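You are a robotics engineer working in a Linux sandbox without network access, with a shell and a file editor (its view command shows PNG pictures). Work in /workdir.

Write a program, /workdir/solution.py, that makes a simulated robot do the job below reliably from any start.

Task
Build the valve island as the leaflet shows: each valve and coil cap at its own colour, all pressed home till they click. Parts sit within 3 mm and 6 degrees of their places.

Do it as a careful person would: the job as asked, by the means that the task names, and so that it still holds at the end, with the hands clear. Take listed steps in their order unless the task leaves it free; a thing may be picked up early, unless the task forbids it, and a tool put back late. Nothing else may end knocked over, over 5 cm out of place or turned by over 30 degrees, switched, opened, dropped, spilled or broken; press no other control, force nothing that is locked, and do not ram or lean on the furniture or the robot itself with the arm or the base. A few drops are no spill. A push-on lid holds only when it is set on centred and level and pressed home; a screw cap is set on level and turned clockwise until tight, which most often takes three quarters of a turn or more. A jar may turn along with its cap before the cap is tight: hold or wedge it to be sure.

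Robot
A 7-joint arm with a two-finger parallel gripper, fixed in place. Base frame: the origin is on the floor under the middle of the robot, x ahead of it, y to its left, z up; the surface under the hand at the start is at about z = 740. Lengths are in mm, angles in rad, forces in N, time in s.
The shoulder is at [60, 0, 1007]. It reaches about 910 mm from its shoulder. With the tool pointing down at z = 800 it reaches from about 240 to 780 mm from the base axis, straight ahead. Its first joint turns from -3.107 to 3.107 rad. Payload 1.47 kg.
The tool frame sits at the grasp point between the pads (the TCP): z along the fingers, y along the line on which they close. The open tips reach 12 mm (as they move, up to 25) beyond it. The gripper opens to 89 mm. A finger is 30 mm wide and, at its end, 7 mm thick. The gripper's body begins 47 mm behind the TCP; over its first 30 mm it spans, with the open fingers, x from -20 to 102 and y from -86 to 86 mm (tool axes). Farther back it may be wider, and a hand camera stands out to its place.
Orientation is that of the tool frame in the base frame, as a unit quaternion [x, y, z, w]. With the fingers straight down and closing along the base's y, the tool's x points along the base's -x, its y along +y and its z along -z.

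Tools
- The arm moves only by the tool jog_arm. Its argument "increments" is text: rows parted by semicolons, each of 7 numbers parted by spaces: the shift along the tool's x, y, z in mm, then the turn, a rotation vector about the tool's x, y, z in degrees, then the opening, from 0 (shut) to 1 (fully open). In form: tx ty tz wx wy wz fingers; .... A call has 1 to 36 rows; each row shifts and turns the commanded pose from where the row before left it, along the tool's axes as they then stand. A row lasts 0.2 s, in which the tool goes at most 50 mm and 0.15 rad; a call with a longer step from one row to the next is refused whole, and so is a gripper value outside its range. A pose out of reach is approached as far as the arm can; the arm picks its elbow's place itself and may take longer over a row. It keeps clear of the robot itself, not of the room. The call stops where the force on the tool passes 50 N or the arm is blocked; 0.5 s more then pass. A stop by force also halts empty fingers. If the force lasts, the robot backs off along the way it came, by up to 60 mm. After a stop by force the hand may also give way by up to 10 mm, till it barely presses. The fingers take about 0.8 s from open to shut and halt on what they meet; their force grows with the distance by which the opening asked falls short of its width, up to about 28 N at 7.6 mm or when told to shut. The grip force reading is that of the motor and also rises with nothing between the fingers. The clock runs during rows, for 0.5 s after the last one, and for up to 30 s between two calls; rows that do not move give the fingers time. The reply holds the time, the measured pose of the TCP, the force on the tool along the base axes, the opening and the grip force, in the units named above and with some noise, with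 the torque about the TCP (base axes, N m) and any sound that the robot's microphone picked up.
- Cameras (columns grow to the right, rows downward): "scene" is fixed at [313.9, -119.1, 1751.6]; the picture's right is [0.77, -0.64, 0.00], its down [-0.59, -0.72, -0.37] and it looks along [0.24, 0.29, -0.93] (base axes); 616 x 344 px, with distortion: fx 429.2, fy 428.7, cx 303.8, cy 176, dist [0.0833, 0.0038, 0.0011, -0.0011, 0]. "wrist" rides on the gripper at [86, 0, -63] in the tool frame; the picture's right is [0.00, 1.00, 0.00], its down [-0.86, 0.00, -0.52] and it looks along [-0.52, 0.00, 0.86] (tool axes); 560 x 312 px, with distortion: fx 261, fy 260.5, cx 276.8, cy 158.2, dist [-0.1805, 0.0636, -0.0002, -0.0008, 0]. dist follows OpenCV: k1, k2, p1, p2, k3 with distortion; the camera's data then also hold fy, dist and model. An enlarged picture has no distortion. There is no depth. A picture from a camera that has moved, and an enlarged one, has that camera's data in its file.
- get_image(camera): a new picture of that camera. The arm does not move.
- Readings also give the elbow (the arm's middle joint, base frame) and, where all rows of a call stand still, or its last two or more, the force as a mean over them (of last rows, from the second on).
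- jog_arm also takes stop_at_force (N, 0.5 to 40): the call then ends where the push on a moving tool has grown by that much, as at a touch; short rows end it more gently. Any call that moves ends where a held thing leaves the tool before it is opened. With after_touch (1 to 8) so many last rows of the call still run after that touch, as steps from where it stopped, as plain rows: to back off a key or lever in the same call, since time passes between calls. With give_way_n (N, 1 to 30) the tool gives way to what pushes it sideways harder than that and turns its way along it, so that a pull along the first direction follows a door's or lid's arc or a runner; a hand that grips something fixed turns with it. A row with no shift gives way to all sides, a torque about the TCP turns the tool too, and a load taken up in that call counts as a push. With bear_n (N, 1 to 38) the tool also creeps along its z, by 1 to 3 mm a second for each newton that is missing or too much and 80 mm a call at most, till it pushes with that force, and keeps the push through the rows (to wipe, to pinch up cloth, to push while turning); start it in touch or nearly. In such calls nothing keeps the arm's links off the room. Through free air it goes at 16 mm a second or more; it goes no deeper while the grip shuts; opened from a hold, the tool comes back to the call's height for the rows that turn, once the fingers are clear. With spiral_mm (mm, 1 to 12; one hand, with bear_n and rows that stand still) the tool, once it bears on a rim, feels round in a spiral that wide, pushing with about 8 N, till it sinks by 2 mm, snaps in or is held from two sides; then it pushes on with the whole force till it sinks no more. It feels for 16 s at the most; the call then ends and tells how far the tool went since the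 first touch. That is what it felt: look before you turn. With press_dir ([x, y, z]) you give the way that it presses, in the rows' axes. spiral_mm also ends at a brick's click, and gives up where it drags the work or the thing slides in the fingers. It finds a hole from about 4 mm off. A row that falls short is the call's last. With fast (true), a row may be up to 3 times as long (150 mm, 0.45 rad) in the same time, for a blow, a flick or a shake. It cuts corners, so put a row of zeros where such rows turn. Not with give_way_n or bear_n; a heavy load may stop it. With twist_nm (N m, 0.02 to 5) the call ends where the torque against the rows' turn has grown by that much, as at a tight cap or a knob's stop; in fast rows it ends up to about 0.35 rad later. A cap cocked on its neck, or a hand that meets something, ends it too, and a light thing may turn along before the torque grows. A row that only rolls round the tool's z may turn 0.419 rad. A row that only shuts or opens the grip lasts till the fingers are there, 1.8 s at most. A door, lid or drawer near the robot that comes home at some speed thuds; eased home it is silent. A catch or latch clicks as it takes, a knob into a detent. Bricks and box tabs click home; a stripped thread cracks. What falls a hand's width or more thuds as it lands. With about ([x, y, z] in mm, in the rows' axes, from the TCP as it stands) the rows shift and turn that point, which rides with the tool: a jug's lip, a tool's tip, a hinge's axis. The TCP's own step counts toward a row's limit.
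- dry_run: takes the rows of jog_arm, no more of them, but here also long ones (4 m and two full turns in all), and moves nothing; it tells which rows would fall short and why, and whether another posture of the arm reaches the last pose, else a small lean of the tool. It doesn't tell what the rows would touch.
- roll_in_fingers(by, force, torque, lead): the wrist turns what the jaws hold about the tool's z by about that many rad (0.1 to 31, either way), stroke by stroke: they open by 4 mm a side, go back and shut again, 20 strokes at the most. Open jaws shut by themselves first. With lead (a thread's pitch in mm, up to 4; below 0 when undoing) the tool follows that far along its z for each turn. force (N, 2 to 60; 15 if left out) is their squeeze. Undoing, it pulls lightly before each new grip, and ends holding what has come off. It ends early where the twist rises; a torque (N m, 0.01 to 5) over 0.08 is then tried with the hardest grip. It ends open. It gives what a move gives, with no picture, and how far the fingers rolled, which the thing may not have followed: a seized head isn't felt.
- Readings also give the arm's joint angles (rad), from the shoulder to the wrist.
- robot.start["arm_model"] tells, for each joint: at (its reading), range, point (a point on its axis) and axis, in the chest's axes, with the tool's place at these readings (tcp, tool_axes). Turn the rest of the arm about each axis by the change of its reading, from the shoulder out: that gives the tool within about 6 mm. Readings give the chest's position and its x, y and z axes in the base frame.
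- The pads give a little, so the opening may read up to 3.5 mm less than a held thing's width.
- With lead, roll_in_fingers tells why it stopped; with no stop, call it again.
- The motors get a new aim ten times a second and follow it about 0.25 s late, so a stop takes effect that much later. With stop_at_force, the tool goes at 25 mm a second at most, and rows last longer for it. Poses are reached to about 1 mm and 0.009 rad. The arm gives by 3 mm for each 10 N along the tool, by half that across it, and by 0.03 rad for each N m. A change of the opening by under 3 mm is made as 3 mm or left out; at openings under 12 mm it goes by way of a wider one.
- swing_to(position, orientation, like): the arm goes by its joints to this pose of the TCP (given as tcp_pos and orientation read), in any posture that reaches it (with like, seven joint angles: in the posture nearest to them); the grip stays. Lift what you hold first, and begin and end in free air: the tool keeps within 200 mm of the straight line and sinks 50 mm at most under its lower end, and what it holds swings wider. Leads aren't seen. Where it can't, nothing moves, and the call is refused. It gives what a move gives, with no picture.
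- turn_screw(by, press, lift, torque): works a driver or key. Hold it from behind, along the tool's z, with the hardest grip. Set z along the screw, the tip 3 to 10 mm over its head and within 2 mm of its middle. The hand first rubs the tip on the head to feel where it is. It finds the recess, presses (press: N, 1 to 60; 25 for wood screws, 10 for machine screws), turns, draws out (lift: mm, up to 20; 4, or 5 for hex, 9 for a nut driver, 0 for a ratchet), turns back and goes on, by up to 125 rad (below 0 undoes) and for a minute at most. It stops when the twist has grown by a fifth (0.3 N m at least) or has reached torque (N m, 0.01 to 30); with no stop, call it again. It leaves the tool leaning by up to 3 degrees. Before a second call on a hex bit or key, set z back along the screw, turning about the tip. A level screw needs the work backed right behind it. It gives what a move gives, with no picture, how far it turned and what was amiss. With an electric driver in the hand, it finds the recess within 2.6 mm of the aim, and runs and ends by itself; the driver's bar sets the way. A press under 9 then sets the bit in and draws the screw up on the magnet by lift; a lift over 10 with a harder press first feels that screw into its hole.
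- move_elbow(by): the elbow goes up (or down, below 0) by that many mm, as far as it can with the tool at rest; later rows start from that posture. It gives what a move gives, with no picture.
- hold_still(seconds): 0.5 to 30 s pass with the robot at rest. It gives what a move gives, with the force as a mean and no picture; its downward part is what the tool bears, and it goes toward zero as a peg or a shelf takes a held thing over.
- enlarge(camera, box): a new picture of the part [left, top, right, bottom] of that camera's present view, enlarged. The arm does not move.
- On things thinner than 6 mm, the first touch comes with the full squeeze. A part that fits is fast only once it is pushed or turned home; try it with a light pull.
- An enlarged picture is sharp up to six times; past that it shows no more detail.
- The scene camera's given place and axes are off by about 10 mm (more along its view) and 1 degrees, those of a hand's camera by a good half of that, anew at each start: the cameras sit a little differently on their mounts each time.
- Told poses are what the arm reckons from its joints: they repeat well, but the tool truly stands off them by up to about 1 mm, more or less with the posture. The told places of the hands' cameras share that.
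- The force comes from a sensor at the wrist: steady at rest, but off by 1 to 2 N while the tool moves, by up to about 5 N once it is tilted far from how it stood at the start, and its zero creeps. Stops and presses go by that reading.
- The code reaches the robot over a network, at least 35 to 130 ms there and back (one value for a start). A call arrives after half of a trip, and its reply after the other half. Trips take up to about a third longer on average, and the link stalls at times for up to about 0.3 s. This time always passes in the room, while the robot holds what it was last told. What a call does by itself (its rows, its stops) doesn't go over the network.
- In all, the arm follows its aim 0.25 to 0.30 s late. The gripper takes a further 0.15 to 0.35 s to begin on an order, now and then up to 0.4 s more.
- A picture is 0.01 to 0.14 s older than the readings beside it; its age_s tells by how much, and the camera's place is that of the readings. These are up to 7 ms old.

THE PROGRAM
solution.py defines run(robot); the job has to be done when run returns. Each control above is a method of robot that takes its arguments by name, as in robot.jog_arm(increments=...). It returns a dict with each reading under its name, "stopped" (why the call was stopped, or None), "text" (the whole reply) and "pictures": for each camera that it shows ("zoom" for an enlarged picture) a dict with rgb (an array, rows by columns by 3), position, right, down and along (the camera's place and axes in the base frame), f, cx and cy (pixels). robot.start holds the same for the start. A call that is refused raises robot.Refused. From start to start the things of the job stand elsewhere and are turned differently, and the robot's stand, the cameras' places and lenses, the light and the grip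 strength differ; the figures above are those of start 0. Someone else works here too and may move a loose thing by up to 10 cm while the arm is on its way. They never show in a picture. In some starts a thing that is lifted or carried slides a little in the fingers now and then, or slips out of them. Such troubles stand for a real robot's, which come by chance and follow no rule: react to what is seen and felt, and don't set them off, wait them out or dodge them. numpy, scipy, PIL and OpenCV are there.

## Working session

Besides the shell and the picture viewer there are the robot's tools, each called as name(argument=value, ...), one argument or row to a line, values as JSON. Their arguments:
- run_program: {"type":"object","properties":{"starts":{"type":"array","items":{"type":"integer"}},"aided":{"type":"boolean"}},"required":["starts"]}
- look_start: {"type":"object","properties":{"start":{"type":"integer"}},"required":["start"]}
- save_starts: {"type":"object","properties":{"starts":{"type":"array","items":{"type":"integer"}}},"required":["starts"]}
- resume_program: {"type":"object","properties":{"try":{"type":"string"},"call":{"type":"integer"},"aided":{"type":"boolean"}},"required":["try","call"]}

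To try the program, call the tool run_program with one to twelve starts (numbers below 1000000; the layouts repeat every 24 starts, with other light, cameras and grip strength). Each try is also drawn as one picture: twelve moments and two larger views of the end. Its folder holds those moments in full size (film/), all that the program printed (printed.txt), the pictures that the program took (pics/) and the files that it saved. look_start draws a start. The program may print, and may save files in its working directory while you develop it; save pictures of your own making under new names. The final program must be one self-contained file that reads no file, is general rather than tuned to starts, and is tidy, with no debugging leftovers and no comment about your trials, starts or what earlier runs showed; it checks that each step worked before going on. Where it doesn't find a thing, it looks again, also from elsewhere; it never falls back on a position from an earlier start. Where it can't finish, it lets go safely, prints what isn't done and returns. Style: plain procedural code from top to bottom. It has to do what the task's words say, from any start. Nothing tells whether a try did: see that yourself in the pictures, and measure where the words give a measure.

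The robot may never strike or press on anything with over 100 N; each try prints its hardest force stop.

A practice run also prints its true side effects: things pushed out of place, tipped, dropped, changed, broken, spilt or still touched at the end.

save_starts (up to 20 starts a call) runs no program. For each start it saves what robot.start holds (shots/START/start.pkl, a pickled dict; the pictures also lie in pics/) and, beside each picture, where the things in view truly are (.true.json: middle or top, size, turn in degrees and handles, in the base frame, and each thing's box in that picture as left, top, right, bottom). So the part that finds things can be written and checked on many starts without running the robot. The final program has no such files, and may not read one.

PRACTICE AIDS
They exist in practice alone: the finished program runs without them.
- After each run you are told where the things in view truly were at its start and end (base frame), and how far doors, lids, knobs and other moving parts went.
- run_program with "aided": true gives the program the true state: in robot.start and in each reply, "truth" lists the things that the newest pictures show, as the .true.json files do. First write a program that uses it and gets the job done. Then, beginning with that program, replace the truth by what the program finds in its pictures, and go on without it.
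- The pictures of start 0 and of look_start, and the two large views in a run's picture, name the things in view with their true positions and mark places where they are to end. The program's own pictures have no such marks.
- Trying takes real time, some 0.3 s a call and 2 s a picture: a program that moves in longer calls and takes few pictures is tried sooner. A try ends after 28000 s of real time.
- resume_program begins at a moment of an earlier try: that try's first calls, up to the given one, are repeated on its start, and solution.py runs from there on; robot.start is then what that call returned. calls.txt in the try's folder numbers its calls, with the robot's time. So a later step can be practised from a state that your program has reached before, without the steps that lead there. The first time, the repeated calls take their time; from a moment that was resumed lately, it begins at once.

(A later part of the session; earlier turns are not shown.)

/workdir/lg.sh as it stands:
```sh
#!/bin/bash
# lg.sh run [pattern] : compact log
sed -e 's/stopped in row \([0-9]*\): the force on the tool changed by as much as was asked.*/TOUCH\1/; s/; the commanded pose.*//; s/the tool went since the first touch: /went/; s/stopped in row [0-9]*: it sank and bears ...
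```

run_program(
  starts=[231,211,212,213,214,215],
  aided=false,
)

```text
start 231: the program ran to its end; ended at 1291 s after 843 calls; force stops 0; side effects: none; picture: runs/042_start231/film.png
truly, at the start (base frame, mm): solenoid coil middle [633.0, 11.0, 756.0], turned 153.0 degrees; solenoid coil middle [626.0, -171.0, 762.0], turned 95.0 degrees; solenoid coil middle [679.0, -119.0, 762.0], turned -90.0 degrees; solenoid coil middle [739.0, -180.0, 753.0], turned 25.0 degrees; green valve middle [376.0, 351.0, 759.0], turned -164.0 degrees; green coil cap middle [457.0, 42.0, 747.0], turned 65.0 degrees; blue valve middle [430.0, 210.0, 752.0], turned -108.0 degrees; blue coil cap middle [546.0, -168.0, 756.0], turned -17.0 degrees; red valve middle [581.0, 378.0, 761.0], turned -47.0 degrees; red coil cap middle [584.0, -225.0, 756.0], turned 7.0 degrees; yellow valve middle [548.0, 283.0, 761.0], turned -74.0 degrees; yellow coil cap middle [390.0, -57.0, 747.0], turned -43.0 degrees; bronze silencer middle [447.0, -275.0, 747.0], turned 64.0 degrees; bronze silencer middle [624.0, -227.0, 756.0], turned 49.0 degrees; inlet elbow middle [670.0, 40.0, 758.0], turned 147.0 degrees; valve board middle [512.0, 354.0, 750.0], turned -74.0 degrees
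truly, at the end (base frame, mm): solenoid coil middle [587.0, 15.0, 813.0], turned -90.0 degrees; solenoid coil middle [587.0, 103.0, 813.0], turned -90.0 degrees; solenoid coil middle [587.0, 59.0, 813.0], turned -90.0 degrees; solenoid coil middle [587.0, 148.0, 813.0], turned -90.0 degrees; green valve middle [577.0, 147.0, 799.0], turned -90.0 degrees; green coil cap middle [587.0, 147.0, 834.0], turned 56.0 degrees; blue valve middle [577.0, 103.0, 799.0], turned -90.0 degrees; blue coil cap middle [587.0, 104.0, 834.0], turned -77.0 degrees; red valve middle [577.0, 59.0, 799.0], turned -90.0 degrees; red coil cap middle [587.0, 59.0, 834.0], turned 72.0 degrees; yellow valve middle [577.0, 15.0, 799.0], turned -90.0 degrees; yellow coil cap middle [587.0, 15.0, 834.0], turned -21.0 degrees; bronze silencer middle [594.0, -27.0, 780.0], turned -149.0 degrees; bronze silencer middle [560.0, -27.0, 780.0], turned 91.0 degrees; inlet elbow middle [572.0, 193.0, 781.0], turned -88.0 degrees; coil board middle [587.0, -155.0, 750.0], turned -90.0 degrees
red cap: the part is not where it was
silencer: the part has shifted in the fingers
The valve island is built.

start 211: the program ran to its end; ended at 1722 s after 1106 calls; force stops 0; side effects: none; picture: runs/042_start211/film.png
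truly, at the start (base frame, mm): solenoid coil middle [529.0, -414.0, 762.0], turned -135.0 degrees; solenoid coil middle [478.0, -465.0, 762.0], turned -135.0 degrees; solenoid coil middle [627.0, -471.0, 753.0], turned -137.0 degrees; solenoid coil middle [488.0, -525.0, 762.0], turned 104.0 degrees; green valve middle [685.0, 32.0, 755.0], turned 150.0 degrees; green coil cap middle [484.0, -332.0, 756.0], turned 90.0 degrees; blue valve middle [710.0, -48.0, 787.0], turned -120.0 degrees; blue coil cap middle [460.0, -396.0, 756.0], turned -135.0 degrees; red valve middle [858.0, 49.0, 752.0], turned 114.0 degrees; red coil cap middle [400.0, -424.0, 756.0], turned 67.0 degrees; yellow valve middle [783.0, -55.0, 762.0], turned 137.0 degrees; yellow coil cap middle [560.0, -148.0, 747.0], turned -106.0 degrees; bronze silencer middle [353.0, -329.0, 747.0], turned -70.0 degrees; bronze silencer middle [648.0, -362.0, 747.0], turned 152.0 degrees; inlet elbow middle [673.0, -92.0, 749.0], turned -16.0 degrees; stop tube middle [291.0, -504.0, 759.0], turned -135.0 degrees
truly, at the end (base frame, mm): solenoid coil middle [602.0, -298.0, 813.0], turned -135.0 degrees; solenoid coil middle [696.0, -205.0, 813.0], turned -135.0 degrees; solenoid coil middle [664.0, -236.0, 813.0], turned -135.0 degrees; solenoid coil middle [633.0, -268.0, 813.0], turned -135.0 degrees; green valve middle [689.0, -198.0, 799.0], turned -135.0 degrees; green coil cap middle [696.0, -205.0, 834.0], turned 159.0 degrees; blue valve middle [657.0, -229.0, 799.0], turned -135.0 degrees; blue coil cap middle [664.0, -236.0, 834.0], turned 179.0 degrees; red valve middle [626.0, -260.0, 799.0], turned -135.0 degrees; red coil cap middle [633.0, -267.0, 834.0], turned 108.0 degrees;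 yellow valve middle [595.0, -291.0, 799.0], turned -135.0 degrees; yellow coil cap middle [602.0, -298.0, 834.0], turned -117.0 degrees; bronze silencer middle [578.0, -333.0, 780.0], turned -135.0 degrees; bronze silencer middle [554.0, -309.0, 780.0], turned 105.0 degrees; inlet elbow middle [717.0, -162.0, 781.0], turned -132.0 degrees; valve board middle [795.0, -55.0, 750.0], turned -120.0 degrees
coil: the part is not where it was
silencer: a swing was stopped: the held thing left the tool; the commanded pose is now the measured one
silencer: the part is not where it was
elbow: the hand met something, or lost what it held
The valve island is built.

start 212: the program ran to its end; ended at 1384 s after 896 calls; force stops 0; side effects: none; picture: runs/042_start212/film.png
truly, at the start (base frame, mm): solenoid coil middle [618.0, 18.0, 762.0], turned 56.0 degrees; solenoid coil middle [616.0, -163.0, 753.0], turned -160.0 degrees; solenoid coil middle [668.0, -34.0, 762.0], turned -154.0 degrees; solenoid coil middle [756.0, -52.0, 753.0], turned -5.0 degrees; green coil cap middle [552.0, 13.0, 756.0], turned -79.0 degrees; blue valve middle [446.0, 399.0, 763.0], turned -171.0 degrees; blue coil cap middle [580.0, -67.0, 756.0], turned -70.0 degrees; red valve middle [623.0, 451.0, 761.0], turned -29.0 degrees; red coil cap middle [567.0, -147.0, 747.0], turned -68.0 degrees; yellow valve middle [650.0, 307.0, 752.0], turned -180.0 degrees; yellow coil cap middle [406.0, 32.0, 747.0], turned 8.0 degrees; bronze silencer middle [658.0, 188.0, 747.0], turned 85.0 degrees; bronze silencer middle [458.0, 42.0, 747.0], turned -82.0 degrees; inlet elbow middle [673.0, 415.0, 758.0], turned 90.0 degrees; stop tube middle [512.0, -250.0, 759.0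], turned -90.0 degrees; clear barrel middle [512.0, -343.0, 784.0], turned -90.0 degrees
truly, at the end (base frame, mm): solenoid coil middle [587.0, 204.0, 813.0], turned -90.0 degrees; solenoid coil middle [587.0, 248.0, 813.0], turned -90.0 degrees; solenoid coil middle [586.0, 160.0, 813.0], turned -89.0 degrees; solenoid coil middle [586.0, 116.0, 813.0], turned -90.0 degrees; green valve middle [577.0, 247.0, 799.0], turned -90.0 degrees; green coil cap middle [587.0, 247.0, 834.0], turned 19.0 degrees; blue valve middle [577.0, 203.0, 799.0], turned -90.0 degrees; blue coil cap middle [587.0, 204.0, 833.0], turned -37.0 degrees; red valve middle [577.0, 159.0, 799.0], turned -90.0 degrees; red coil cap middle [586.0, 159.0, 833.0], turned -131.0 degrees; yellow valve middle [577.0, 115.0, 799.0], turned -90.0 degrees; yellow coil cap middle [587.0, 115.0, 834.0], turned 86.0 degrees; bronze silencer middle [594.0, 73.0, 780.0], turned -151.0 degrees; bronze silencer middle [560.0, 73.0, 780.0], turned 150.0 degrees; inlet elbow middle [572.0, 293.0, 781.0], turned -91.0 degrees; coil board middle [587.0, -55.0, 750.0], turned -90.0 degrees
blue valve: the part is not where it was
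The valve island is built.

start 213: the program ran to its end; ended at 1902 s after 1217 calls; force stops 1, the hardest at 50 N; side effects: none; picture: runs/042_start213/film.png
truly, at the start (base frame, mm): solenoid coil middle [582.0, -392.0, 759.0], turned -178.0 degrees; solenoid coil middle [530.0, -460.0, 762.0], turned -78.0 degrees; solenoid coil middle [589.0, -465.0, 762.0], turned -130.0 degrees; solenoid coil middle [556.0, -537.0, 762.0], turned 106.0 degrees; green valve middle [750.0, 142.0, 764.0], turned 36.0 degrees; green coil cap middle [514.0, -388.0, 756.0], turned 88.0 degrees; blue valve middle [609.0, 23.0, 752.0], turned -164.0 degrees; blue coil cap middle [471.0, -413.0, 756.0], turned -130.0 degrees; red valve middle [749.0, -58.0, 761.0], turned -130.0 degrees; red coil cap middle [439.0, -451.0, 756.0], turned -130.0 degrees; yellow valve middle [710.0, -28.0, 763.0], turned -144.0 degrees; yellow coil cap middle [519.0, -302.0, 750.0], turned -43.0 degrees; bronze silencer middle [387.0, -281.0, 747.0], turned 105.0 degrees; bronze silencer middle [551.0, -256.0, 749.0], turned 45.0 degrees; inlet elbow middle [788.0, -264.0, 758.0], turned -78.0 degrees; stop tube middle [291.0, -503.0, 759.0], turned -135.0 degrees
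truly, at the end (base frame, mm): solenoid coil middle [665.0, -236.0, 813.0], turned -135.0 degrees; solenoid coil middle [602.0, -299.0, 813.0], turned -135.0 degrees; solenoid coil middle [695.0, -205.0, 813.0], turned -136.0 degrees; solenoid coil middle [633.0, -267.0, 813.0], turned -135.0 degrees; green valve middle [688.0, -198.0, 799.0], turned -135.0 degrees; green coil cap middle [695.0, -205.0, 834.0], turned 118.0 degrees; blue valve middle [657.0, -229.0, 799.0], turned -135.0 degrees; blue coil cap middle [665.0, -236.0, 834.0], turned -74.0 degrees; red valve middle [626.0, -260.0, 799.0], turned -135.0 degrees; red coil cap middle [633.0, -267.0, 834.0], turned -60.0 degrees; yellow valve middle [595.0, -291.0, 799.0], turned -135.0 degrees; yellow coil cap middle [602.0, -298.0, 834.0], turned -40.0 degrees; bronze silencer middle [578.0, -333.0, 780.0], turned 105.0 degrees; bronze silencer middle [554.0, -309.0, 780.0], turned 46.0 degrees; inlet elbow middle [717.0, -162.0, 781.0], turned -134.0 degrees; valve board middle [750.0, 19.0, 750.0], turned -144.0 degrees
green valve: the part did not go into its seat
green valve: the part is not where it was
blue valve: the hand met something, or lost what it held
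blue valve: the part has shifted in the fingers
yellow valve: the hand met something, or lost what it held
silencer: the hand met something, or lost what it held
The valve island is built.

start 214: the program ran to its end; ended at 1380 s after 877 calls; force stops 0; side effects: none; picture: runs/042_start214/film.png
truly, at the start (base frame, mm): solenoid coil middle [647.0, 84.0, 753.0], turned 137.0 degrees; solenoid coil middle [541.0, -102.0, 762.0], turned -19.0 degrees; solenoid coil middle [720.0, 144.0, 753.0], turned 151.0 degrees; solenoid coil middle [630.0, -154.0, 762.0], turned 177.0 degrees; green valve middle [341.0, 428.0, 761.0], turned 163.0 degrees; green coil cap middle [532.0, 104.0, 751.0], turned 167.0 degrees; blue valve middle [351.0, 275.0, 752.0], turned -158.0 degrees; blue coil cap middle [498.0, -80.0, 756.0], turned -97.0 degrees; red valve middle [463.0, 490.0, 756.0], turned 105.0 degrees; red coil cap middle [492.0, -130.0, 756.0], turned -97.0 degrees; yellow valve middle [524.0, 385.0, 764.0], turned 98.0 degrees; yellow coil cap middle [451.0, 100.0, 747.0], turned -148.0 degrees; bronze silencer middle [511.0, 209.0, 747.0], turned 166.0 degrees; bronze silencer middle [449.0, -6.0, 756.0], turned 115.0 degrees; inlet elbow middle [609.0, 441.0, 751.0], turned -7.0 degrees; coil board middle [530.0, -84.0, 750.0], turned -97.0 degrees
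truly, at the end (base frame, mm): solenoid coil middle [587.0, 203.0, 813.0], turned -90.0 degrees; solenoid coil middle [587.0, 159.0, 813.0], turned -91.0 degrees; solenoid coil middle [587.0, 115.0, 813.0], turned -90.0 degrees; solenoid coil middle [587.0, 247.0, 813.0], turned -90.0 degrees; green valve middle [577.0, 247.0, 799.0], turned -90.0 degrees; green coil cap middle [587.0, 247.0, 834.0], turned 149.0 degrees; blue valve middle [577.0, 203.0, 799.0], turned -90.0 degrees; blue coil cap middle [587.0, 203.0, 834.0], turned -99.0 degrees; red valve middle [577.0, 159.0, 799.0], turned -90.0 degrees; red coil cap middle [587.0, 159.0, 834.0], turned -113.0 degrees; yellow valve middle [577.0, 115.0, 799.0], turned -90.0 degrees; yellow coil cap middle [587.0, 115.0, 834.0], turned 170.0 degrees; bronze silencer middle [594.0, 73.0, 780.0], turned -30.0 degrees; bronze silencer middle [560.0, 73.0, 780.0], turned 150.0 degrees; inlet elbow middle [572.0, 293.0, 781.0], turned -92.0 degrees; valve board middle [487.0, 392.0, 750.0], turned -75.0 degrees
blue valve: the pose is out of reach
red valve: the part is not where it was
silencer: the fingers did not close on the part as they should
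The valve island is built.

start 215: the program ran to its end; ended at 1466 s after 882 calls; force stops 0; side effects: none; picture: runs/042_start215/film.png
truly, at the start (base frame, mm): solenoid coil middle [674.0, 228.0, 753.0], turned 176.0 degrees; solenoid coil middle [632.0, 94.0, 762.0], turned 169.0 degrees; solenoid coil middle [666.0, 311.0, 753.0], turned -157.0 degrees; solenoid coil middle [765.0, 32.0, 753.0], turned 53.0 degrees; green valve middle [412.0, 596.0, 752.0], turned -80.0 degrees; green coil cap middle [558.0, 195.0, 747.0], turned 70.0 degrees; blue valve middle [394.0, 517.0, 752.0], turned 132.0 degrees; blue coil cap middle [555.0, 95.0, 756.0], turned -90.0 degrees; red valve middle [613.0, 636.0, 787.0], turned -100.0 degrees; red coil cap middle [555.0, 45.0, 756.0], turned -90.0 degrees; yellow valve middle [600.0, 565.0, 787.0], turned -100.0 degrees; yellow coil cap middle [429.0, 240.0, 747.0], turned 139.0 degrees; bronze silencer middle [735.0, 310.0, 747.0], turned -137.0 degrees; bronze silencer middle [447.0, 136.0, 747.0], turned 20.0 degrees; inlet elbow middle [463.0, 350.0, 758.0], turned -68.0 degrees; valve board middle [595.0, 603.0, 750.0], turned -100.0 degrees
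truly, at the end (base frame, mm): solenoid coil middle [587.0, 265.0, 813.0], turned -90.0 degrees; solenoid coil middle [586.0, 353.0, 813.0], turned -92.0 degrees; solenoid coil middle [587.0, 397.0, 813.0], turned -90.0 degrees; solenoid coil middle [587.0, 309.0, 813.0], turned -90.0 degrees; green valve middle [577.0, 397.0, 799.0], turned -90.0 degrees; green coil cap middle [587.0, 397.0, 834.0], turned -78.0 degrees; blue valve middle [577.0, 353.0, 799.0], turned -90.0 degrees; blue coil cap middle [587.0, 352.0, 834.0], turned 10.0 degrees; red valve middle [577.0, 309.0, 799.0], turned -90.0 degrees; red coil cap middle [587.0, 309.0, 834.0], turned -141.0 degrees; yellow valve middle [577.0, 265.0, 799.0], turned -90.0 degrees; yellow coil cap middle [587.0, 265.0, 834.0], turned 97.0 degrees; bronze silencer middle [594.0, 223.0, 780.0], turned -149.0 degrees; bronze silencer middle [560.0, 223.0, 780.0], turned 150.0 degrees; inlet elbow middle [571.0, 443.0, 781.0], turned -91.0 degrees; coil board middle [587.0, 95.0, 750.0], turned -90.0 degrees
The valve island is built.
```

```bash
cd /workdir && ls && cat final.sh && ./lg.sh 042_start213 | head -150
```

```text
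L.py
R.py
ba.py
build.sh
dev_main.py
drop_test.py
e1.py
e2.py
e3.py
em.py
final.sh
final_a.py
fit0.py
fits
lg.sh
lib0.py
meas.py
mem.sh
mont.py
old
par.sh
pics
plan_test.py
roll2.py
roll_test.py
runs
shots
slips.py
slips2.py
sm.py
solution.py
solution_029.py
src
src_ctx4
src_ctx5
src_ctx6
src_ctx7
src_ctx8
start0
sub.py
survey_test.py
t.py
t1.py
t2.py
t3.py
t4.py
t5.py
t6.py
t68.py
t68b.py
t68c.py
t68d.py
t68e.py
t68f.py
t7.py
t70.py
t71.py
t72.py
t8.py
t9.py
tr.py
v
yaw.py
#!/bin/bash
cd /workdir; cat src/[0-9]*.py | grep -v '^ *DEBUG(' > ${1:-solution.py}; python3 -c "import ast;ast.parse(open('${1:-solution.py}').read())"; wc -l ${1:-solution.py}; grep -c DEBUG ${1:-solution.py}
[63] touch: True 772.0 771.6 [0.4, 0.8, 1.2]
[64] survey: missing ['elbow']
[64] shut in: red valve 0.5 0.5
[64] shut in: yellow valve 0.6 0.6
[64] shut in: coil 0.4 0.4
[64] shut in: coil 0.8 0.8
[64] shut in: green cap 1.3 1.3
[64] shut in: yellow cap 1.9 2.0
[64] shut in: silencer 2.7 3.2
[70] inspect: green valve n3 c0.98 e0.51 
[70] misfit: 355.3 -28.8 62.0 172.6 False
[70] move: green valve cost 2.1 axis [-0. 1. 0.] lean 17/45 w53.7 open 62.0 way 0 at [-375. -195. -21.]
[76] glance: green valve n1 c0.96 e0.56 near 0.56 far 0.59 moved [ 0. 0. -0.1 -0.2 -0.2 0.2]
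[80] grip: gap 54.0 for 53.7 slack [-0.5 -0. -0.4 -0. -0. -0. ] F[0.4, -0.2, 0.6]
[86] glance: green valve n1 c0.74 e0.33 near 0.33 far 0.39 moved [-0. 0.1 0.3 0. -0.1 -0.1]
[88] lowered: [ 0.3 0.5 14.5] F[-0.3, 0.1, 1.0] gap 54.0 TOUCH3
[89] push: h 17.0 xy [ 676.5 -211.7] d [-0.9 0.9 -3.5] F[-0.1 -0.1 0.9] T[0.06, 0.08, 0.01] rot [ 0.1 -0.2 -0. ]
[90] push: h 17.0 xy [ 676.5 -211.6] d [-1.7 1. -7. ] F[ 0.4 -0.3 5.4] T[0.18, 0.05, 0.01] rot [-0. -0.2 -0.1]
[91] push: h 16.9 xy [ 676.4 -211.8] d [ -2.4 1.5 -10.4] F[-0.3 0.3 9.4] T[0.28, 0.07, 0.0] rot [ 0.1 -0.4 0.1]
[92] push: h 16.8 xy [ 676.7 -211.9] d [ -3.6 1.9 -13.8] F[-1.3 0.8 14.5] T[0.35, 0.1, 0.01] rot [ 0.1 -0.1 0. ]
[93] push: h 16.5 xy [ 676.6 -212. ] d [ -4.5 2.3 -16.7] F[-0.7 0.4 17.4] T[0.4, 0.04, -0.02] rot [ 0.1 -0.3 -0. ]
[94] push: h 16.5 xy [ 677.1 -212.2] d [ -5.4 2.7 -18. ] F[ 0.2 0.9 18.5] T[0.36, -0.05, -0.04] rot [-0.2 -0.1 0.2]
[96] felt: [-8. -0.3 10.3] F[-2.0, 0.0, 4.7] gap 54.0 went[4.9, 7.1, -3.7]
[96] pressed: [-8. -0.3 10.3] F[-2.0, 0.0, 4.7] gap 54.0 went[4.9, 7.1, -3.7]
[97] PRINT: green valve: the part did not go into its seat
[111] inspect: green valve n3 c0.95 e0.47 
[111] misfit: 177.0 -34.4 89.2 11.3 False
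[111] move: green valve cost 3.5 axis [-0. 1. -0.] lean 29/60 w53.7 open 62.0 way 0 at [ 8. -175. -21.]
[115] glance: green valve n1 c0.00 e0.12 near 0.12 far 0.12 moved [ 0.1 0. 0. 0. -0. 0. ]
[115] PRINT: green valve: the part is not where it was
[122] inspect: green valve n3 c0.36 e0.13 
[163] survey: missing []
[170] inspect: green valve n3 c0.96 e0.53 
[170] misfit: 189.8 -35.0 89.7 -1.9 False
[170] move: green valve cost 5.5 axis [-0. 1. -0.] lean 0/0 w53.7 open 62.0 way 8 at [ 79. -144. -21.]
[174] glance: green valve n1 c0.96 e0.54 near 0.54 far 0.57 moved [-0.1 -0.4 -0.1 -0. 0.1 0.1]
[178] grip: gap 54.0 for 53.7 slack [ 0.2 -0. 0.1 0. 0. -0. ] F[-0.1, 0.1, 0.6]
[182] glance: green valve n1 c0.96 e0.50 near 0.50 far 0.54 moved [-0.2 -0.2 0.1 -0.1 0.3 -0.1]
[184] set down at: -0.5
[192] inspect: green valve n3 c0.97 e0.54 
[192] misfit: 181.9 -35.0 89.4 -10.4 False
[192] move: green valve cost 3.5 axis [0. 1. 0.] lean 29/60 w53.7 open 62.0 way 0 at [ 14. -170. -21.]
[196] glance: green valve n1 c0.95 e0.63 near 0.63 far 0.63 moved [ 0.3 -0.3 0.1 -0. -0.2 -0.1]
[200] grip: gap 54.0 for 53.7 slack [-0.1 0. -0.5 -0. -0. 0. ] F[0.6, -0.5, 0.5]
[207] glance: green valve n1 c0.84 e0.53 near 0.53 far 0.56 moved [-0.2 0. 0.1 -0. -0.2 0.1]
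[209] lowered: [-0.9 0.2 7.6] F[2.5, 0.7, 0.5] gap 54.0 TOUCH5
[210] push: h 10.0 xy [ 675. -213.] d [-1.1 -0. -3.4] F[0.4 1.6 5.9] T[0.08, 0.02, -0.03] rot [ 0.2 -0.1 0.1]
[211] push: h 7.9 xy [ 674.6 -212.4] d [-1.5 -0.1 -4.8] F[0.4 2.2 8.9] T[0.12, -0.02, -0.1] rot [-0.3 -0.4 0. ]
[212] push: h 7.8 xy [ 674.8 -212.5] d [-2.5 0.6 -8.2] F[-0.2 1.8 12.6] T[0.14, -0.06, -0.06] rot [-0.1 -0.1 -0.1]
[213] push: h 6.5 xy [ 674.6 -212.4] d [ -3.1 1.1 -10.4] F[-0.1 1.6 15.8] T[0.2, -0.17, -0.1] rot [-0.1 -0.4 -0.2]
[214] push: h 6.1 xy [ 674.8 -212.4] d [ -3.9 1.5 -12.3] F[ 0.3 1.4 18.1] T[0.22, -0.2, -0.2] rot [-0. -0.1 0.1]
[215] push: h 5.4 xy [ 674.7 -212.5] d [ -4.6 2.1 -15.1] F[-1. 1.1 21.9] T[0.26, -0.19, -0.2] rot [-0. -0.2 -0.1]
[216] [0.9, 1.3, 20.4] heard: snap
[216] push: h 1.6 xy [ 674.4 -211.9] d [ -5.3 1.9 -14.8] F[ 0.8 1.4 20.9] T[-0.01, -0.24, -0.25] rot [-0. -0.2 -0.1]
[216] pressed: [-1.1 -1. -0.9] F[0.9, 1.3, 20.4] gap 54.0 heard: snap
[225] inspect: green valve n3 c0.89 e0.54 
[225] misfit: 0.7 -0.9 0.5 0.1 True
[231] inspect: blue valve n3 c0.96 e0.53 
[231] misfit: 257.8 -33.8 94.3 -30.8 False
[231] move: blue valve cost 3.5 axis [0. 1. 0.] lean 34/60 w53.7 open 62.0 way 0 at [-189. -199. -19.]
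[235] glance: blue valve n1 c0.94 e0.55 near 0.55 far 0.58 moved [-0.2 0.5 -0.1 -0. 0.2 0.1]
[239] grip: gap 54.0 for 53.7 slack [ 0. -0. -0.8 -0. 0.2 -0. ] F[0.7, 0.0, 1.3]
[240] [0.4, -0.3, 0.6] stopped in row 2: the held thing left the tool
[240] PRINT: blue valve: the hand met something, or lost what it held
[248] inspect: blue valve n3 c0.96 e0.52 
[248] misfit: 260.9 -34.8 90.5 -22.2 False
[248] move: blue valve cost 3.2 axis [-0. -1. -0.] lean 61/30 w53.7 open 62.0 way 0 at [-184. -207. -21.]
[254] glance: blue valve n1 c0.98 e0.61 near 0.61 far 0.64 moved [ 0.5 -0.4 0.2 -0. -0.2 -0. ]
[258] grip: gap 54.0 for 53.7 slack [ 0.2 0. -0. 0. -0.2 0. ] F[0.0, -0.3, 0.6]
[265] glance: blue valve n1 c0.58 e0.18 near 0.18 far 0.22 moved [-0.1 0.1 0. 0.1 0. -0.1]
[265] PRINT: blue valve: the part has shifted in the fingers
[278] inspect: blue valve n3 c0.96 e0.51 
[278] misfit: 183.3 -35.1 90.0 -6.8 False
[278] move: blue valve cost 3.1 axis [-0. 1. -0.] lean 30/60 w53.7 open 62.0 way 0 at [ -1. -168. -21.]
[283] glance: blue valve n1 c0.96 e0.55 near 0.55 far 0.57 moved [-0.1 -0.1 0.1 0. 0. -0.1]
[287] grip: gap 54.0 for 53.7 slack [-0.1 -0. -0.4 0. 0.1 -0. ] F[0.6, -0.1, 0.2]
[294] glance: blue valve n1 c0.82 e0.53 near 0.53 far 0.55 moved [-0.3 -0. -0. 0. -0.1 0. ]
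[296] lowered: [-1.1 -0.4 7.6] F[2.4, 0.6, 0.8] gap 54.0 TOUCH5
[297] push: h 9.8 xy [ 643.9 -243.5] d [-1. -0.4 -3.2] F[0.5 1.7 5.4] T[0.14, -0.01, 0.03] rot [ 0.2 -0.1 0.1]
[298] push: h 8.3 xy [ 643.6 -243.2] d [-1.4 -0.2 -5.2] F[0.3 1.9 8.3] T[0.18, -0.1, -0.02] rot [ 0.2 -0.4 0. ]
[299] push: h 8.2 xy [ 643.6 -243.1] d [-2.2 0.4 -8.6] F[-2.1 2.8 14.2] T[0.28, -0.11, -0.05] rot [ 0.1 -0.4 0.1]
[300] push: h 6.9 xy [ 643.6 -243.2] d [ -3.4 1.2 -10.8] F[ 1.6 0.6 15.1] T[0.25, -0.22, 0.11] rot [-0.4 -0.3 -0.3]
[301] push: h 6.3 xy [ 643.6 -243.5] d [ -3.8 1.9 -13. ] F[-0.1 1.3 19.5] T[0.24, -0.16, 0.06] rot [ 0.4 -0.2 -0. ]
[302] push: h 5.9 xy [ 643.5 -243.5] d [ -4.5 2.4 -16.1] F[-1.7 1.7 24.4] T[0.29, -0.17, 0.04] rot [-0. -0.2 -0.1]
[303] push: h 5.4 xy [ 643.8 -243.4] d [ -5.9 2.9 -19.1] F[-0.8 1.4 27.8] T[0.34, -0.25, 0.0] rot [-0.2 -0.2 -0. ]
[304] [1.3, 0.4, 1.2] heard: snap ; stops so far: 1, the hardest at 50 N ; stopped in row 1: the force on the tool passed its limit at 50 N (the readings are from after the stop)
[304] push: h 0.6 xy [ 643.2 -243.2] d [-1.3 0.4 0.4] F[0.9 0.7 1.7] T[0.02, 0.09, 0.07] rot [ 0.2 -0. 0.1]
[304] pressed: [-0.7 -1. -1.9] F[1.3, 0.4, 1.2] gap 54.0 heard: snap ; stops so far: 1, the hardest at 50 N ; stopped in row 1: the force on the tool passed its limit at 50 N (the readings are from af
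[313] inspect: blue valve n3 c0.86 e0.55 
[313] misfit: 1.0 -0.5 2.6 -0.1 True
[318] push: h 4.4 xy [ 662.7 -238.3] d [-1.1 0.3 -3.4] F[ 1.4 -0.5 3.3] T[0.0, 0.02, 0.01] rot [ 0. -0.4 0. ]
[319] push: h 4.3 xy [ 662.8 -238.3] d [-1.8 0.6 -6.8] F[-0.5 0.7 8.3] T[0.01, 0.1, 0.0] rot [-0.1 -0.3 0. ]
[320] push: h 4.2 xy [ 662.9 -238.2] d [ -2.8 0.9 -10.2] F[ 0.1 0.3 11.5] T[0.04, 0.06, 0.0] rot [-0.1 -0.4 0. ]
[321] push: h 4.1 xy [ 663.4 -238. ] d [ -4.1 1. -13.6] F[ 0.6 0.6 15.5] T[0.02, 0.05, -0.01] rot [ 0.1 -0.3 0.1]
[322] push: h 4.1 xy [ 663.5 -238. ] d [ -4.9 1.4 -17.1] F[ 1.2 1.4 18.9] T[-0.04, 0.05, -0.02] rot [-0.1 -0.1 -0.2]
[323] push: h 3.7 xy [ 664.6 -237.2] d [ -6.6 1.1 -20.2] F[ 0.8 2. 23.5] T[0.04, 0.07, -0.02] rot [-0.1 -0.4 -0.1]
[324] push: h 3.7 xy [ 664.3 -237.1] d [ -6.6 1.5 -22.1] F[ 1.5 0.8 24.4] T[0.03, 0.04, 0.0] rot [-0. -0.1 0. ]
[325] push: h 3.6 xy [ 664.3 -236.9] d [ -6.7 1.5 -23.2] F[ 1.7 0.8 25.3] T[0.05, 0.03, -0.03] rot [ 0.2 0.2 -0. ]
[326] top press: [-2.1 0.2 0.5] F[0.5, 0.1, 1.3] gap 0.0 stops so far: 1, the hardest at 50 N
[334] inspect: blue valve n3 c0.87 e0.53 
[334] misfit: 0.6 -0.4 0.4 -0.2 True
[340] inspect: red valve n3 c0.99 e0.62 
[340] misfit: 224.4 -26.1 89.4 4.7 False
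[340] move: red valve cost 6.9 axis [ 0. -0. -1.] lean 15/15 w27.7 open 36.0 way 13 at [-183. -49. -12.]
[345] glance: red valve n1 c0.97 e0.70 near 0.70 far 0.71 moved [ 0.1 0.1 -0. -0.1 -0.2 -0.1]
[349] grip: gap 28.0 for 27.7 slack [ 0.5 0. 1.1 0. -0.2 -0. ] F[0.2, -0.1, 0.1]
[353] glance: red valve n1 c0.98 e0.55 near 0.55 far 0.60 moved [-0.1 -0.1 0.1 -0.1 -0.1 0. ]
[355] set down at: -0.4
[363] inspect: red valve n3 c0.98 e0.57 
[363] misfit: 171.4 -34.8 90.3 -29.3 False
[363] move: red valve cost 3.1 axis [-0. 1. 0.] lean 30/60 w53.7 open 62.0 way 0 at [ 0. -156. -21.]
[367] glance: red valve n1 c0.97 e0.59 near 0.59 far 0.61 moved [ 0. 0.2 0.3 0.2 -0.2 -0.1]
[371] grip: gap 54.0 for 53.7 slack [ 0.1 0. 0.1 -0. -0.1 0. ] F[0.6, -0.5, 0.4]
[376] glance: red valve n1 c0.93 e0.55 near 0.55 far 0.57 moved [-0.2 -0.1 0.2 0.2 -0. -0.2]
[378] lowered: [-1. 0.1 8.1] F[0.8, 0.8, 1.2] gap 54.0 stops so far: 1, the hardest at 50 N ; TOUCH5
[379] push: h 10.3 xy [ 613. -274.6] d [-1.2 -0.2 -3.2] F[0.5 1.3 4.9] T[0.04, 0.03, -0.01] rot [ 0.2 -0.4 0.2]
[380] push: h 8.3 xy [ 612.5 -274.1] d [-1.5 -0.1 -4.7] F[0.5 1.3 6.7] T[0.05, -0.04, -0.12] rot [ 0.1 -0.3 0. ]
[381] push: h 6.8 xy [ 612.9 -274. ] d [-2.6 0.3 -6.7] F[-0.1 1.6 10.7] T[0.05, -0.03, -0.07] rot [-0.2 -0.2 -0. ]
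[382] push: h 6.3 xy [ 612.9 -274.1] d [-3.4 1. -9.7] F[ 0.7 1.2 14.2] T[0.1, -0.12, -0.07] rot [ 0.1 -0.1 0. ]
[383] [2.1, 0.4, 13.3] heard: snap ; stops so far: 1, the hardest at 50 N
[383] push: h 2.0 xy [ 612.3 -273.8] d [-3.5 1.3 -8.9] F[ 1.5 0.2 13.3] T[0.15, -0.08, -0.07] rot [-0.1 -0. -0.1]
[383] pressed: [-0.9 -1.2 -0.5] F[2.1, 0.4, 13.3] gap 54.0 heard: snap ; stops so far: 1, the hardest at 50 N
[393] inspect: red valve n3 c0.89 e0.59 
[393] misfit: 1.1 -1.1 0.5 0.0 True
[402] inspect: yellow valve n3 c0.97 e0.63 
[402] misfit: 278.3 -25.4 81.5 -10.9 False
[402] move: yellow valve cost 5.5 axis [ 0. 1. -0.] lean 9/0 w53.7 open 62.0 way 8 at [-177. -116. -13.]
[407] glance: yellow valve n1 c0.91 e0.57 near 0.57 far 0.59 moved [-0.2 -0.5 -0. -0.1 0.2 0.2]
[411] grip: gap 54.0 for 53.7 slack [-0. 0. 1. -0. -0.1 -0. ] F[0.6, -0.3, 0.5]
[414] [1.0, 0.1, 0.0] stops so far: 1, the hardest at 50 N ; stopped in row 3: the held thing left the tool
[414] PRINT: yellow valve: the hand met something, or lost what it held
[425] inspect: yellow valve n3 c0.00 e0.00 
[466] survey: missing []
[473] inspect: yellow valve n3 c0.97 e0.57 
[473] misfit: 186.7 -34.9 90.6 165.6 False
[473] move: yellow valve cost 8.0 axis [-0. -1. -0.] lean 31/60 w53.7 open 62.0 way 1 at [ 89. -184. -21.]
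[477] glance: yellow valve n1 c0.96 e0.58 near 0.58 far 0.59 moved [ 0.2 0.2 0.3 -0.1 -0. -0. ]
[481] grip: gap 54.0 for 53.7 slack [ 0.1 -0. -0.5 -0. -0.2 0. ] F[0.9, 0.1, 0.7]
[486] glance: yellow valve n1 c0.98 e0.55 near 0.32 far 0.55 moved [-3.2 -0.1 2.2 -0.1 -1.8 -0.3] FAR
[488] set down at: -1.7
[496] inspect: yellow valve n3 c0.96 e0.59 
[496] misfit: 182.3 -23.8 0.3 0.3 False
[496] move: yellow valve cost 0.6 axis [-0. -1. -0.] lean 0/0 w53.7 open 62.0 way 0 at [ -0. -170. -24.]
[500] glance: yellow valve n1 c0.94 e0.65 near 0.65 far 0.66 moved [-0.1 0.1 0. 0.2 -0.2 0.1]
[504] grip: gap 54.0 for 53.7 slack [-0.8 -0. -0.5 0. -0.2 -0. ] F[0.4, -0.1, 0.3]
[508] glance: yellow valve n1 c0.93 e0.55 near 0.55 far 0.59 moved [-0. 0. 0. 0. -0.4 -0.1]
[510] lowered: [-0.4 0.3 7.6] F[0.5, 0.2, 0.1] gap 54.0 stops so far: 1, the hardest at 50 N ; TOUCH5
[511] push: h 10.1 xy [ 596.3 -291.8] d [-1.2 0.3 -3.5] F[-0.5 1.1 5.4] T[0.11, 0.05, -0.05] rot [ 0. -0.1 -0. ]
[512] push: h 9.7 xy [ 595.9 -291.5] d [-1.7 0.5 -6.6] F[-1.2 1.2 9.6] T[0.11, 0.15, -0.04] rot [-0.1 -0.1 0. ]
[513] push: h 6.5 xy [ 595.4 -291.3] d [-2.2 0.9 -6.9] F[-0.2 1. 9.6] T[0.06, 0.08, -0.07] rot [-0.2 -0.4 0. ]
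```

```bash
cd /workdir && wc -l src/* && cat src/90_main.py
```

```text
   91 src/10_base.py
   82 src/15_solids.py
   70 src/20_kit.py
   52 src/30_arm.py
  111 src/35_room.py
  147 src/40_move.py
  209 src/45_camera.py
  111 src/48_paint.py
   60 src/50_fit.py
   94 src/55_table.py
  204 src/60_search.py
  182 src/70_plan.py
  376 src/80_handle.py
  196 src/90_main.py
 1985 total


# ---------------------------------------------------------------- the job

def list_parts(job):
    """The parts with their seats, in the leaflet's order, each with the part that it sits on."""
    kinds = make_kinds()

    def part(name, place, base=None):
        return Bag(kind=kinds[name], seat=job.manifold @ pose(place=place), base=base, pose=None, home=False,
                   clicked=False, corrections=0, stops=[])

    valves = [part(f"{colour} valve", (x, 0, 0)) for colour, x in STATIONS.items()]
    coils = [part("coil", (x, 10, 28), valve) for x, valve in zip(STATIONS.values(), valves)]
    caps = [part(f"{colour} cap", (x, 10, 55), coil) for (colour, x), coil in zip(STATIONS.items(), coils)]
    fittings = [part("silencer", (108, 17, 0)), part("silencer", (108, -17, 0)), part("elbow", (-112, 0, 0))]
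    return valves + coils + caps + fittings


def transfer(job, part, move):
    """Takes a part to where the move leads.

    One that was pressed and is fast without a click stays: it counts as clicked if it also sits flush.
    """
    DEBUG('move', job, part, move)
    off, pressed = misfit(part), part.corrections == 3
    grip(job, part, move)
    part.clicked, part.corrections = False, 0
    if pressed and withstands_pull(job):
        part.clicked = off.tilt < 3.5 and off.above < 2.5
        return let_go(job)
    rise(job)
    if move.target is None:
        set_aside(job)
    elif move.way == 0:
        insert(job, move.target)
    else:
        set_down(job, move.target)


def recover(job):
    """Gets the hand empty and into free air, and notes the poses that failed."""
    for way_down in (set_aside, set_aside, put_back, lower_and_leave):
        job.failures += [] if job.attempt is None else [job.attempt]
        job.attempt = None
        if job.held:
            set_gap(job, 0)
            if job.gap < 6:
                job.held.pose, job.held = job.taken_from, None
        with suppress(Stuck):
            rise(job)
        if job.held is None:
            break
        with suppress(Stuck):
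            way_down(job)
    refresh(job)


def locate(job, part):
    """Measures a part where it was last seen; if it isn't there, looks over the whole work place again."""
    if part.pose is not None:
        inspect(job, part)
    if part.pose is None:
        survey_again(job, part)
        if part.pose is not None:
            inspect(job, part)
    if part.pose is None:
        raise Stuck("it is nowhere to be seen")


def park(job, part):
    """Moves a part to a free spot of the table."""
    locate(job, part)
    move = plan_move(job, part, to_seat=False)
    if move:
        transfer(job, part, move)
    else:
        draw_out(job, part)


def make_way(job, part):
    """For a part that the fingers cannot get round: parks its nearest loose neighbour, or else draws it out."""
    def distance(other):
        return np.linalg.norm(other.pose[:3, 3] - part.pose[:3, 3])

    others = [other for other in job.parts if other is not part and other.pose is not None and not other.home]
    if others and min(map(distance, others)) < 100:
        park(job, min(others, key=distance))
    else:
        draw_out(job, part)


def advance(job, part):
    """One step that brings a part nearer to being home."""
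    locate(job, part)
    kind, off = part.kind, misfit(part)
    DEBUG('misfit', off.aside, off.above, off.tilt, off.turn, part.clicked)
    upright = part.clicked or (off.tilt < (20 if kind.round else 10) and abs(off.turn) < 31)
    entered = upright and off.aside < 4 and off.above < (kind.lead - 1 if kind.latches else 2.5)
    loose = kind.latches and not part.clicked
    leaning = kind.latches and off.tilt > 2 and any(other.base is part for other in job.parts)
    if not entered or (loose and part.corrections == 3):
        if any(other.base is part and other.home for other in job.parts):
            raise Stuck("it does not look right under its cap")
        move = plan_move(job, part)
        return transfer(job, part, move) if move else make_way(job, part)
    part.corrections += 1
    if abs(off.turn) > 3.5 and not part.clicked and part.corrections <= 2:
        turn_in_seat(job, part)
    elif loose and leaning and off.tilt > 3 and part.corrections != 2:
        straighten(job, part)
    elif loose or (leaning and part.corrections <= 2):
        press_home(job, part)
    else:
        part.home = sits_well(part) or part.corrections > 2


def attempt(job, step, part):
    """Carries out a step, and tells whether it worked."""
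    job.attempt = None
    DEBUG('state', job)
    try:
        step(job, part)
    except (Stuck, job.robot.Refused) as trouble:
        print(f"{part.kind.name}: {trouble}")
        recover(job)
        return False
    return True


def bring_home(job, part):
    troubles = 0
    for _ in range(14):
        if part.home or troubles == 5 or (part.base and not part.base.home):
            break
        troubles += not attempt(job, advance, part)


def clear_manifold(job):
    """Parks those parts beforehand that the growing island would shut in."""
    island = room_of(job, [(part.kind.solids, part.seat) for part in job.parts])
    table = room_of(job, [])
    for part in job.parts[1:]:
        if part.pose is not None and (np.abs(carry(inverse(job.manifold), part.pose[:3, 3])[:2]) < (230, 140)).all():
            now, later = ((grip_options(job, room, part.kind, part.pose).cost + part.kind.grips.hold_cost).min()
                          for room in (table, island))
            DEBUG('shut in', part.kind.name, now, later)
            if later > min(now + 1.5, 5):
                attempt(job, park, part)


def assemble(job):
    """Brings all parts home. The coils can still turn under their caps, so they are checked again at the end."""
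    for part in job.parts * 2:
        bring_home(job, part)
    coils = [part for part in job.parts if part.home and not part.kind.latches]
    for _ in range(3):
        for coil in coils:
            coil.home, coil.corrections = False, 0
            bring_home(job, coil)
        if all(coil.home and coil.corrections == 1 for coil in coils):
            break


def set_up(job):
    """Finds the manifold, maps the table and finds the parts. False if the manifold could not be made out."""
    for manifold in sightings(job):
        job.manifold = manifold
        try:
            views = first_look(job)
        except Stuck as trouble:
            print(f"manifold: {trouble}")
            continue
        job.balance = colour_balance(job, views)
        map_table(job, [develop(job, view) for view in views])
        job.parts = list_parts(job)
        survey(job, views)
        return True
    return False


def stand_clear(job):
    """Takes the hand high over the table, to the first station that it can reach."""
    next(visit(job, [(0, -90, 90), *OVERVIEW], 0), None)


def run(robot):
    job = begin(robot)
    if not set_up(job):
        print("Nothing is done: the manifold is nowhere in sight.")
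        return
    clear_manifold(job)
    assemble(job)
    stand_clear(job)
    left = [part.kind.name for part in job.parts if not (part.home and sits_well(part))]
    print(f"Not done: {', '.join(left)}" if left else "The valve island is built.")
```

```bash
cd /workdir && ./final.sh && cp solution.py final_b.py && sed -n 1,420p solution.py
```

```text
1962 solution.py
0
```

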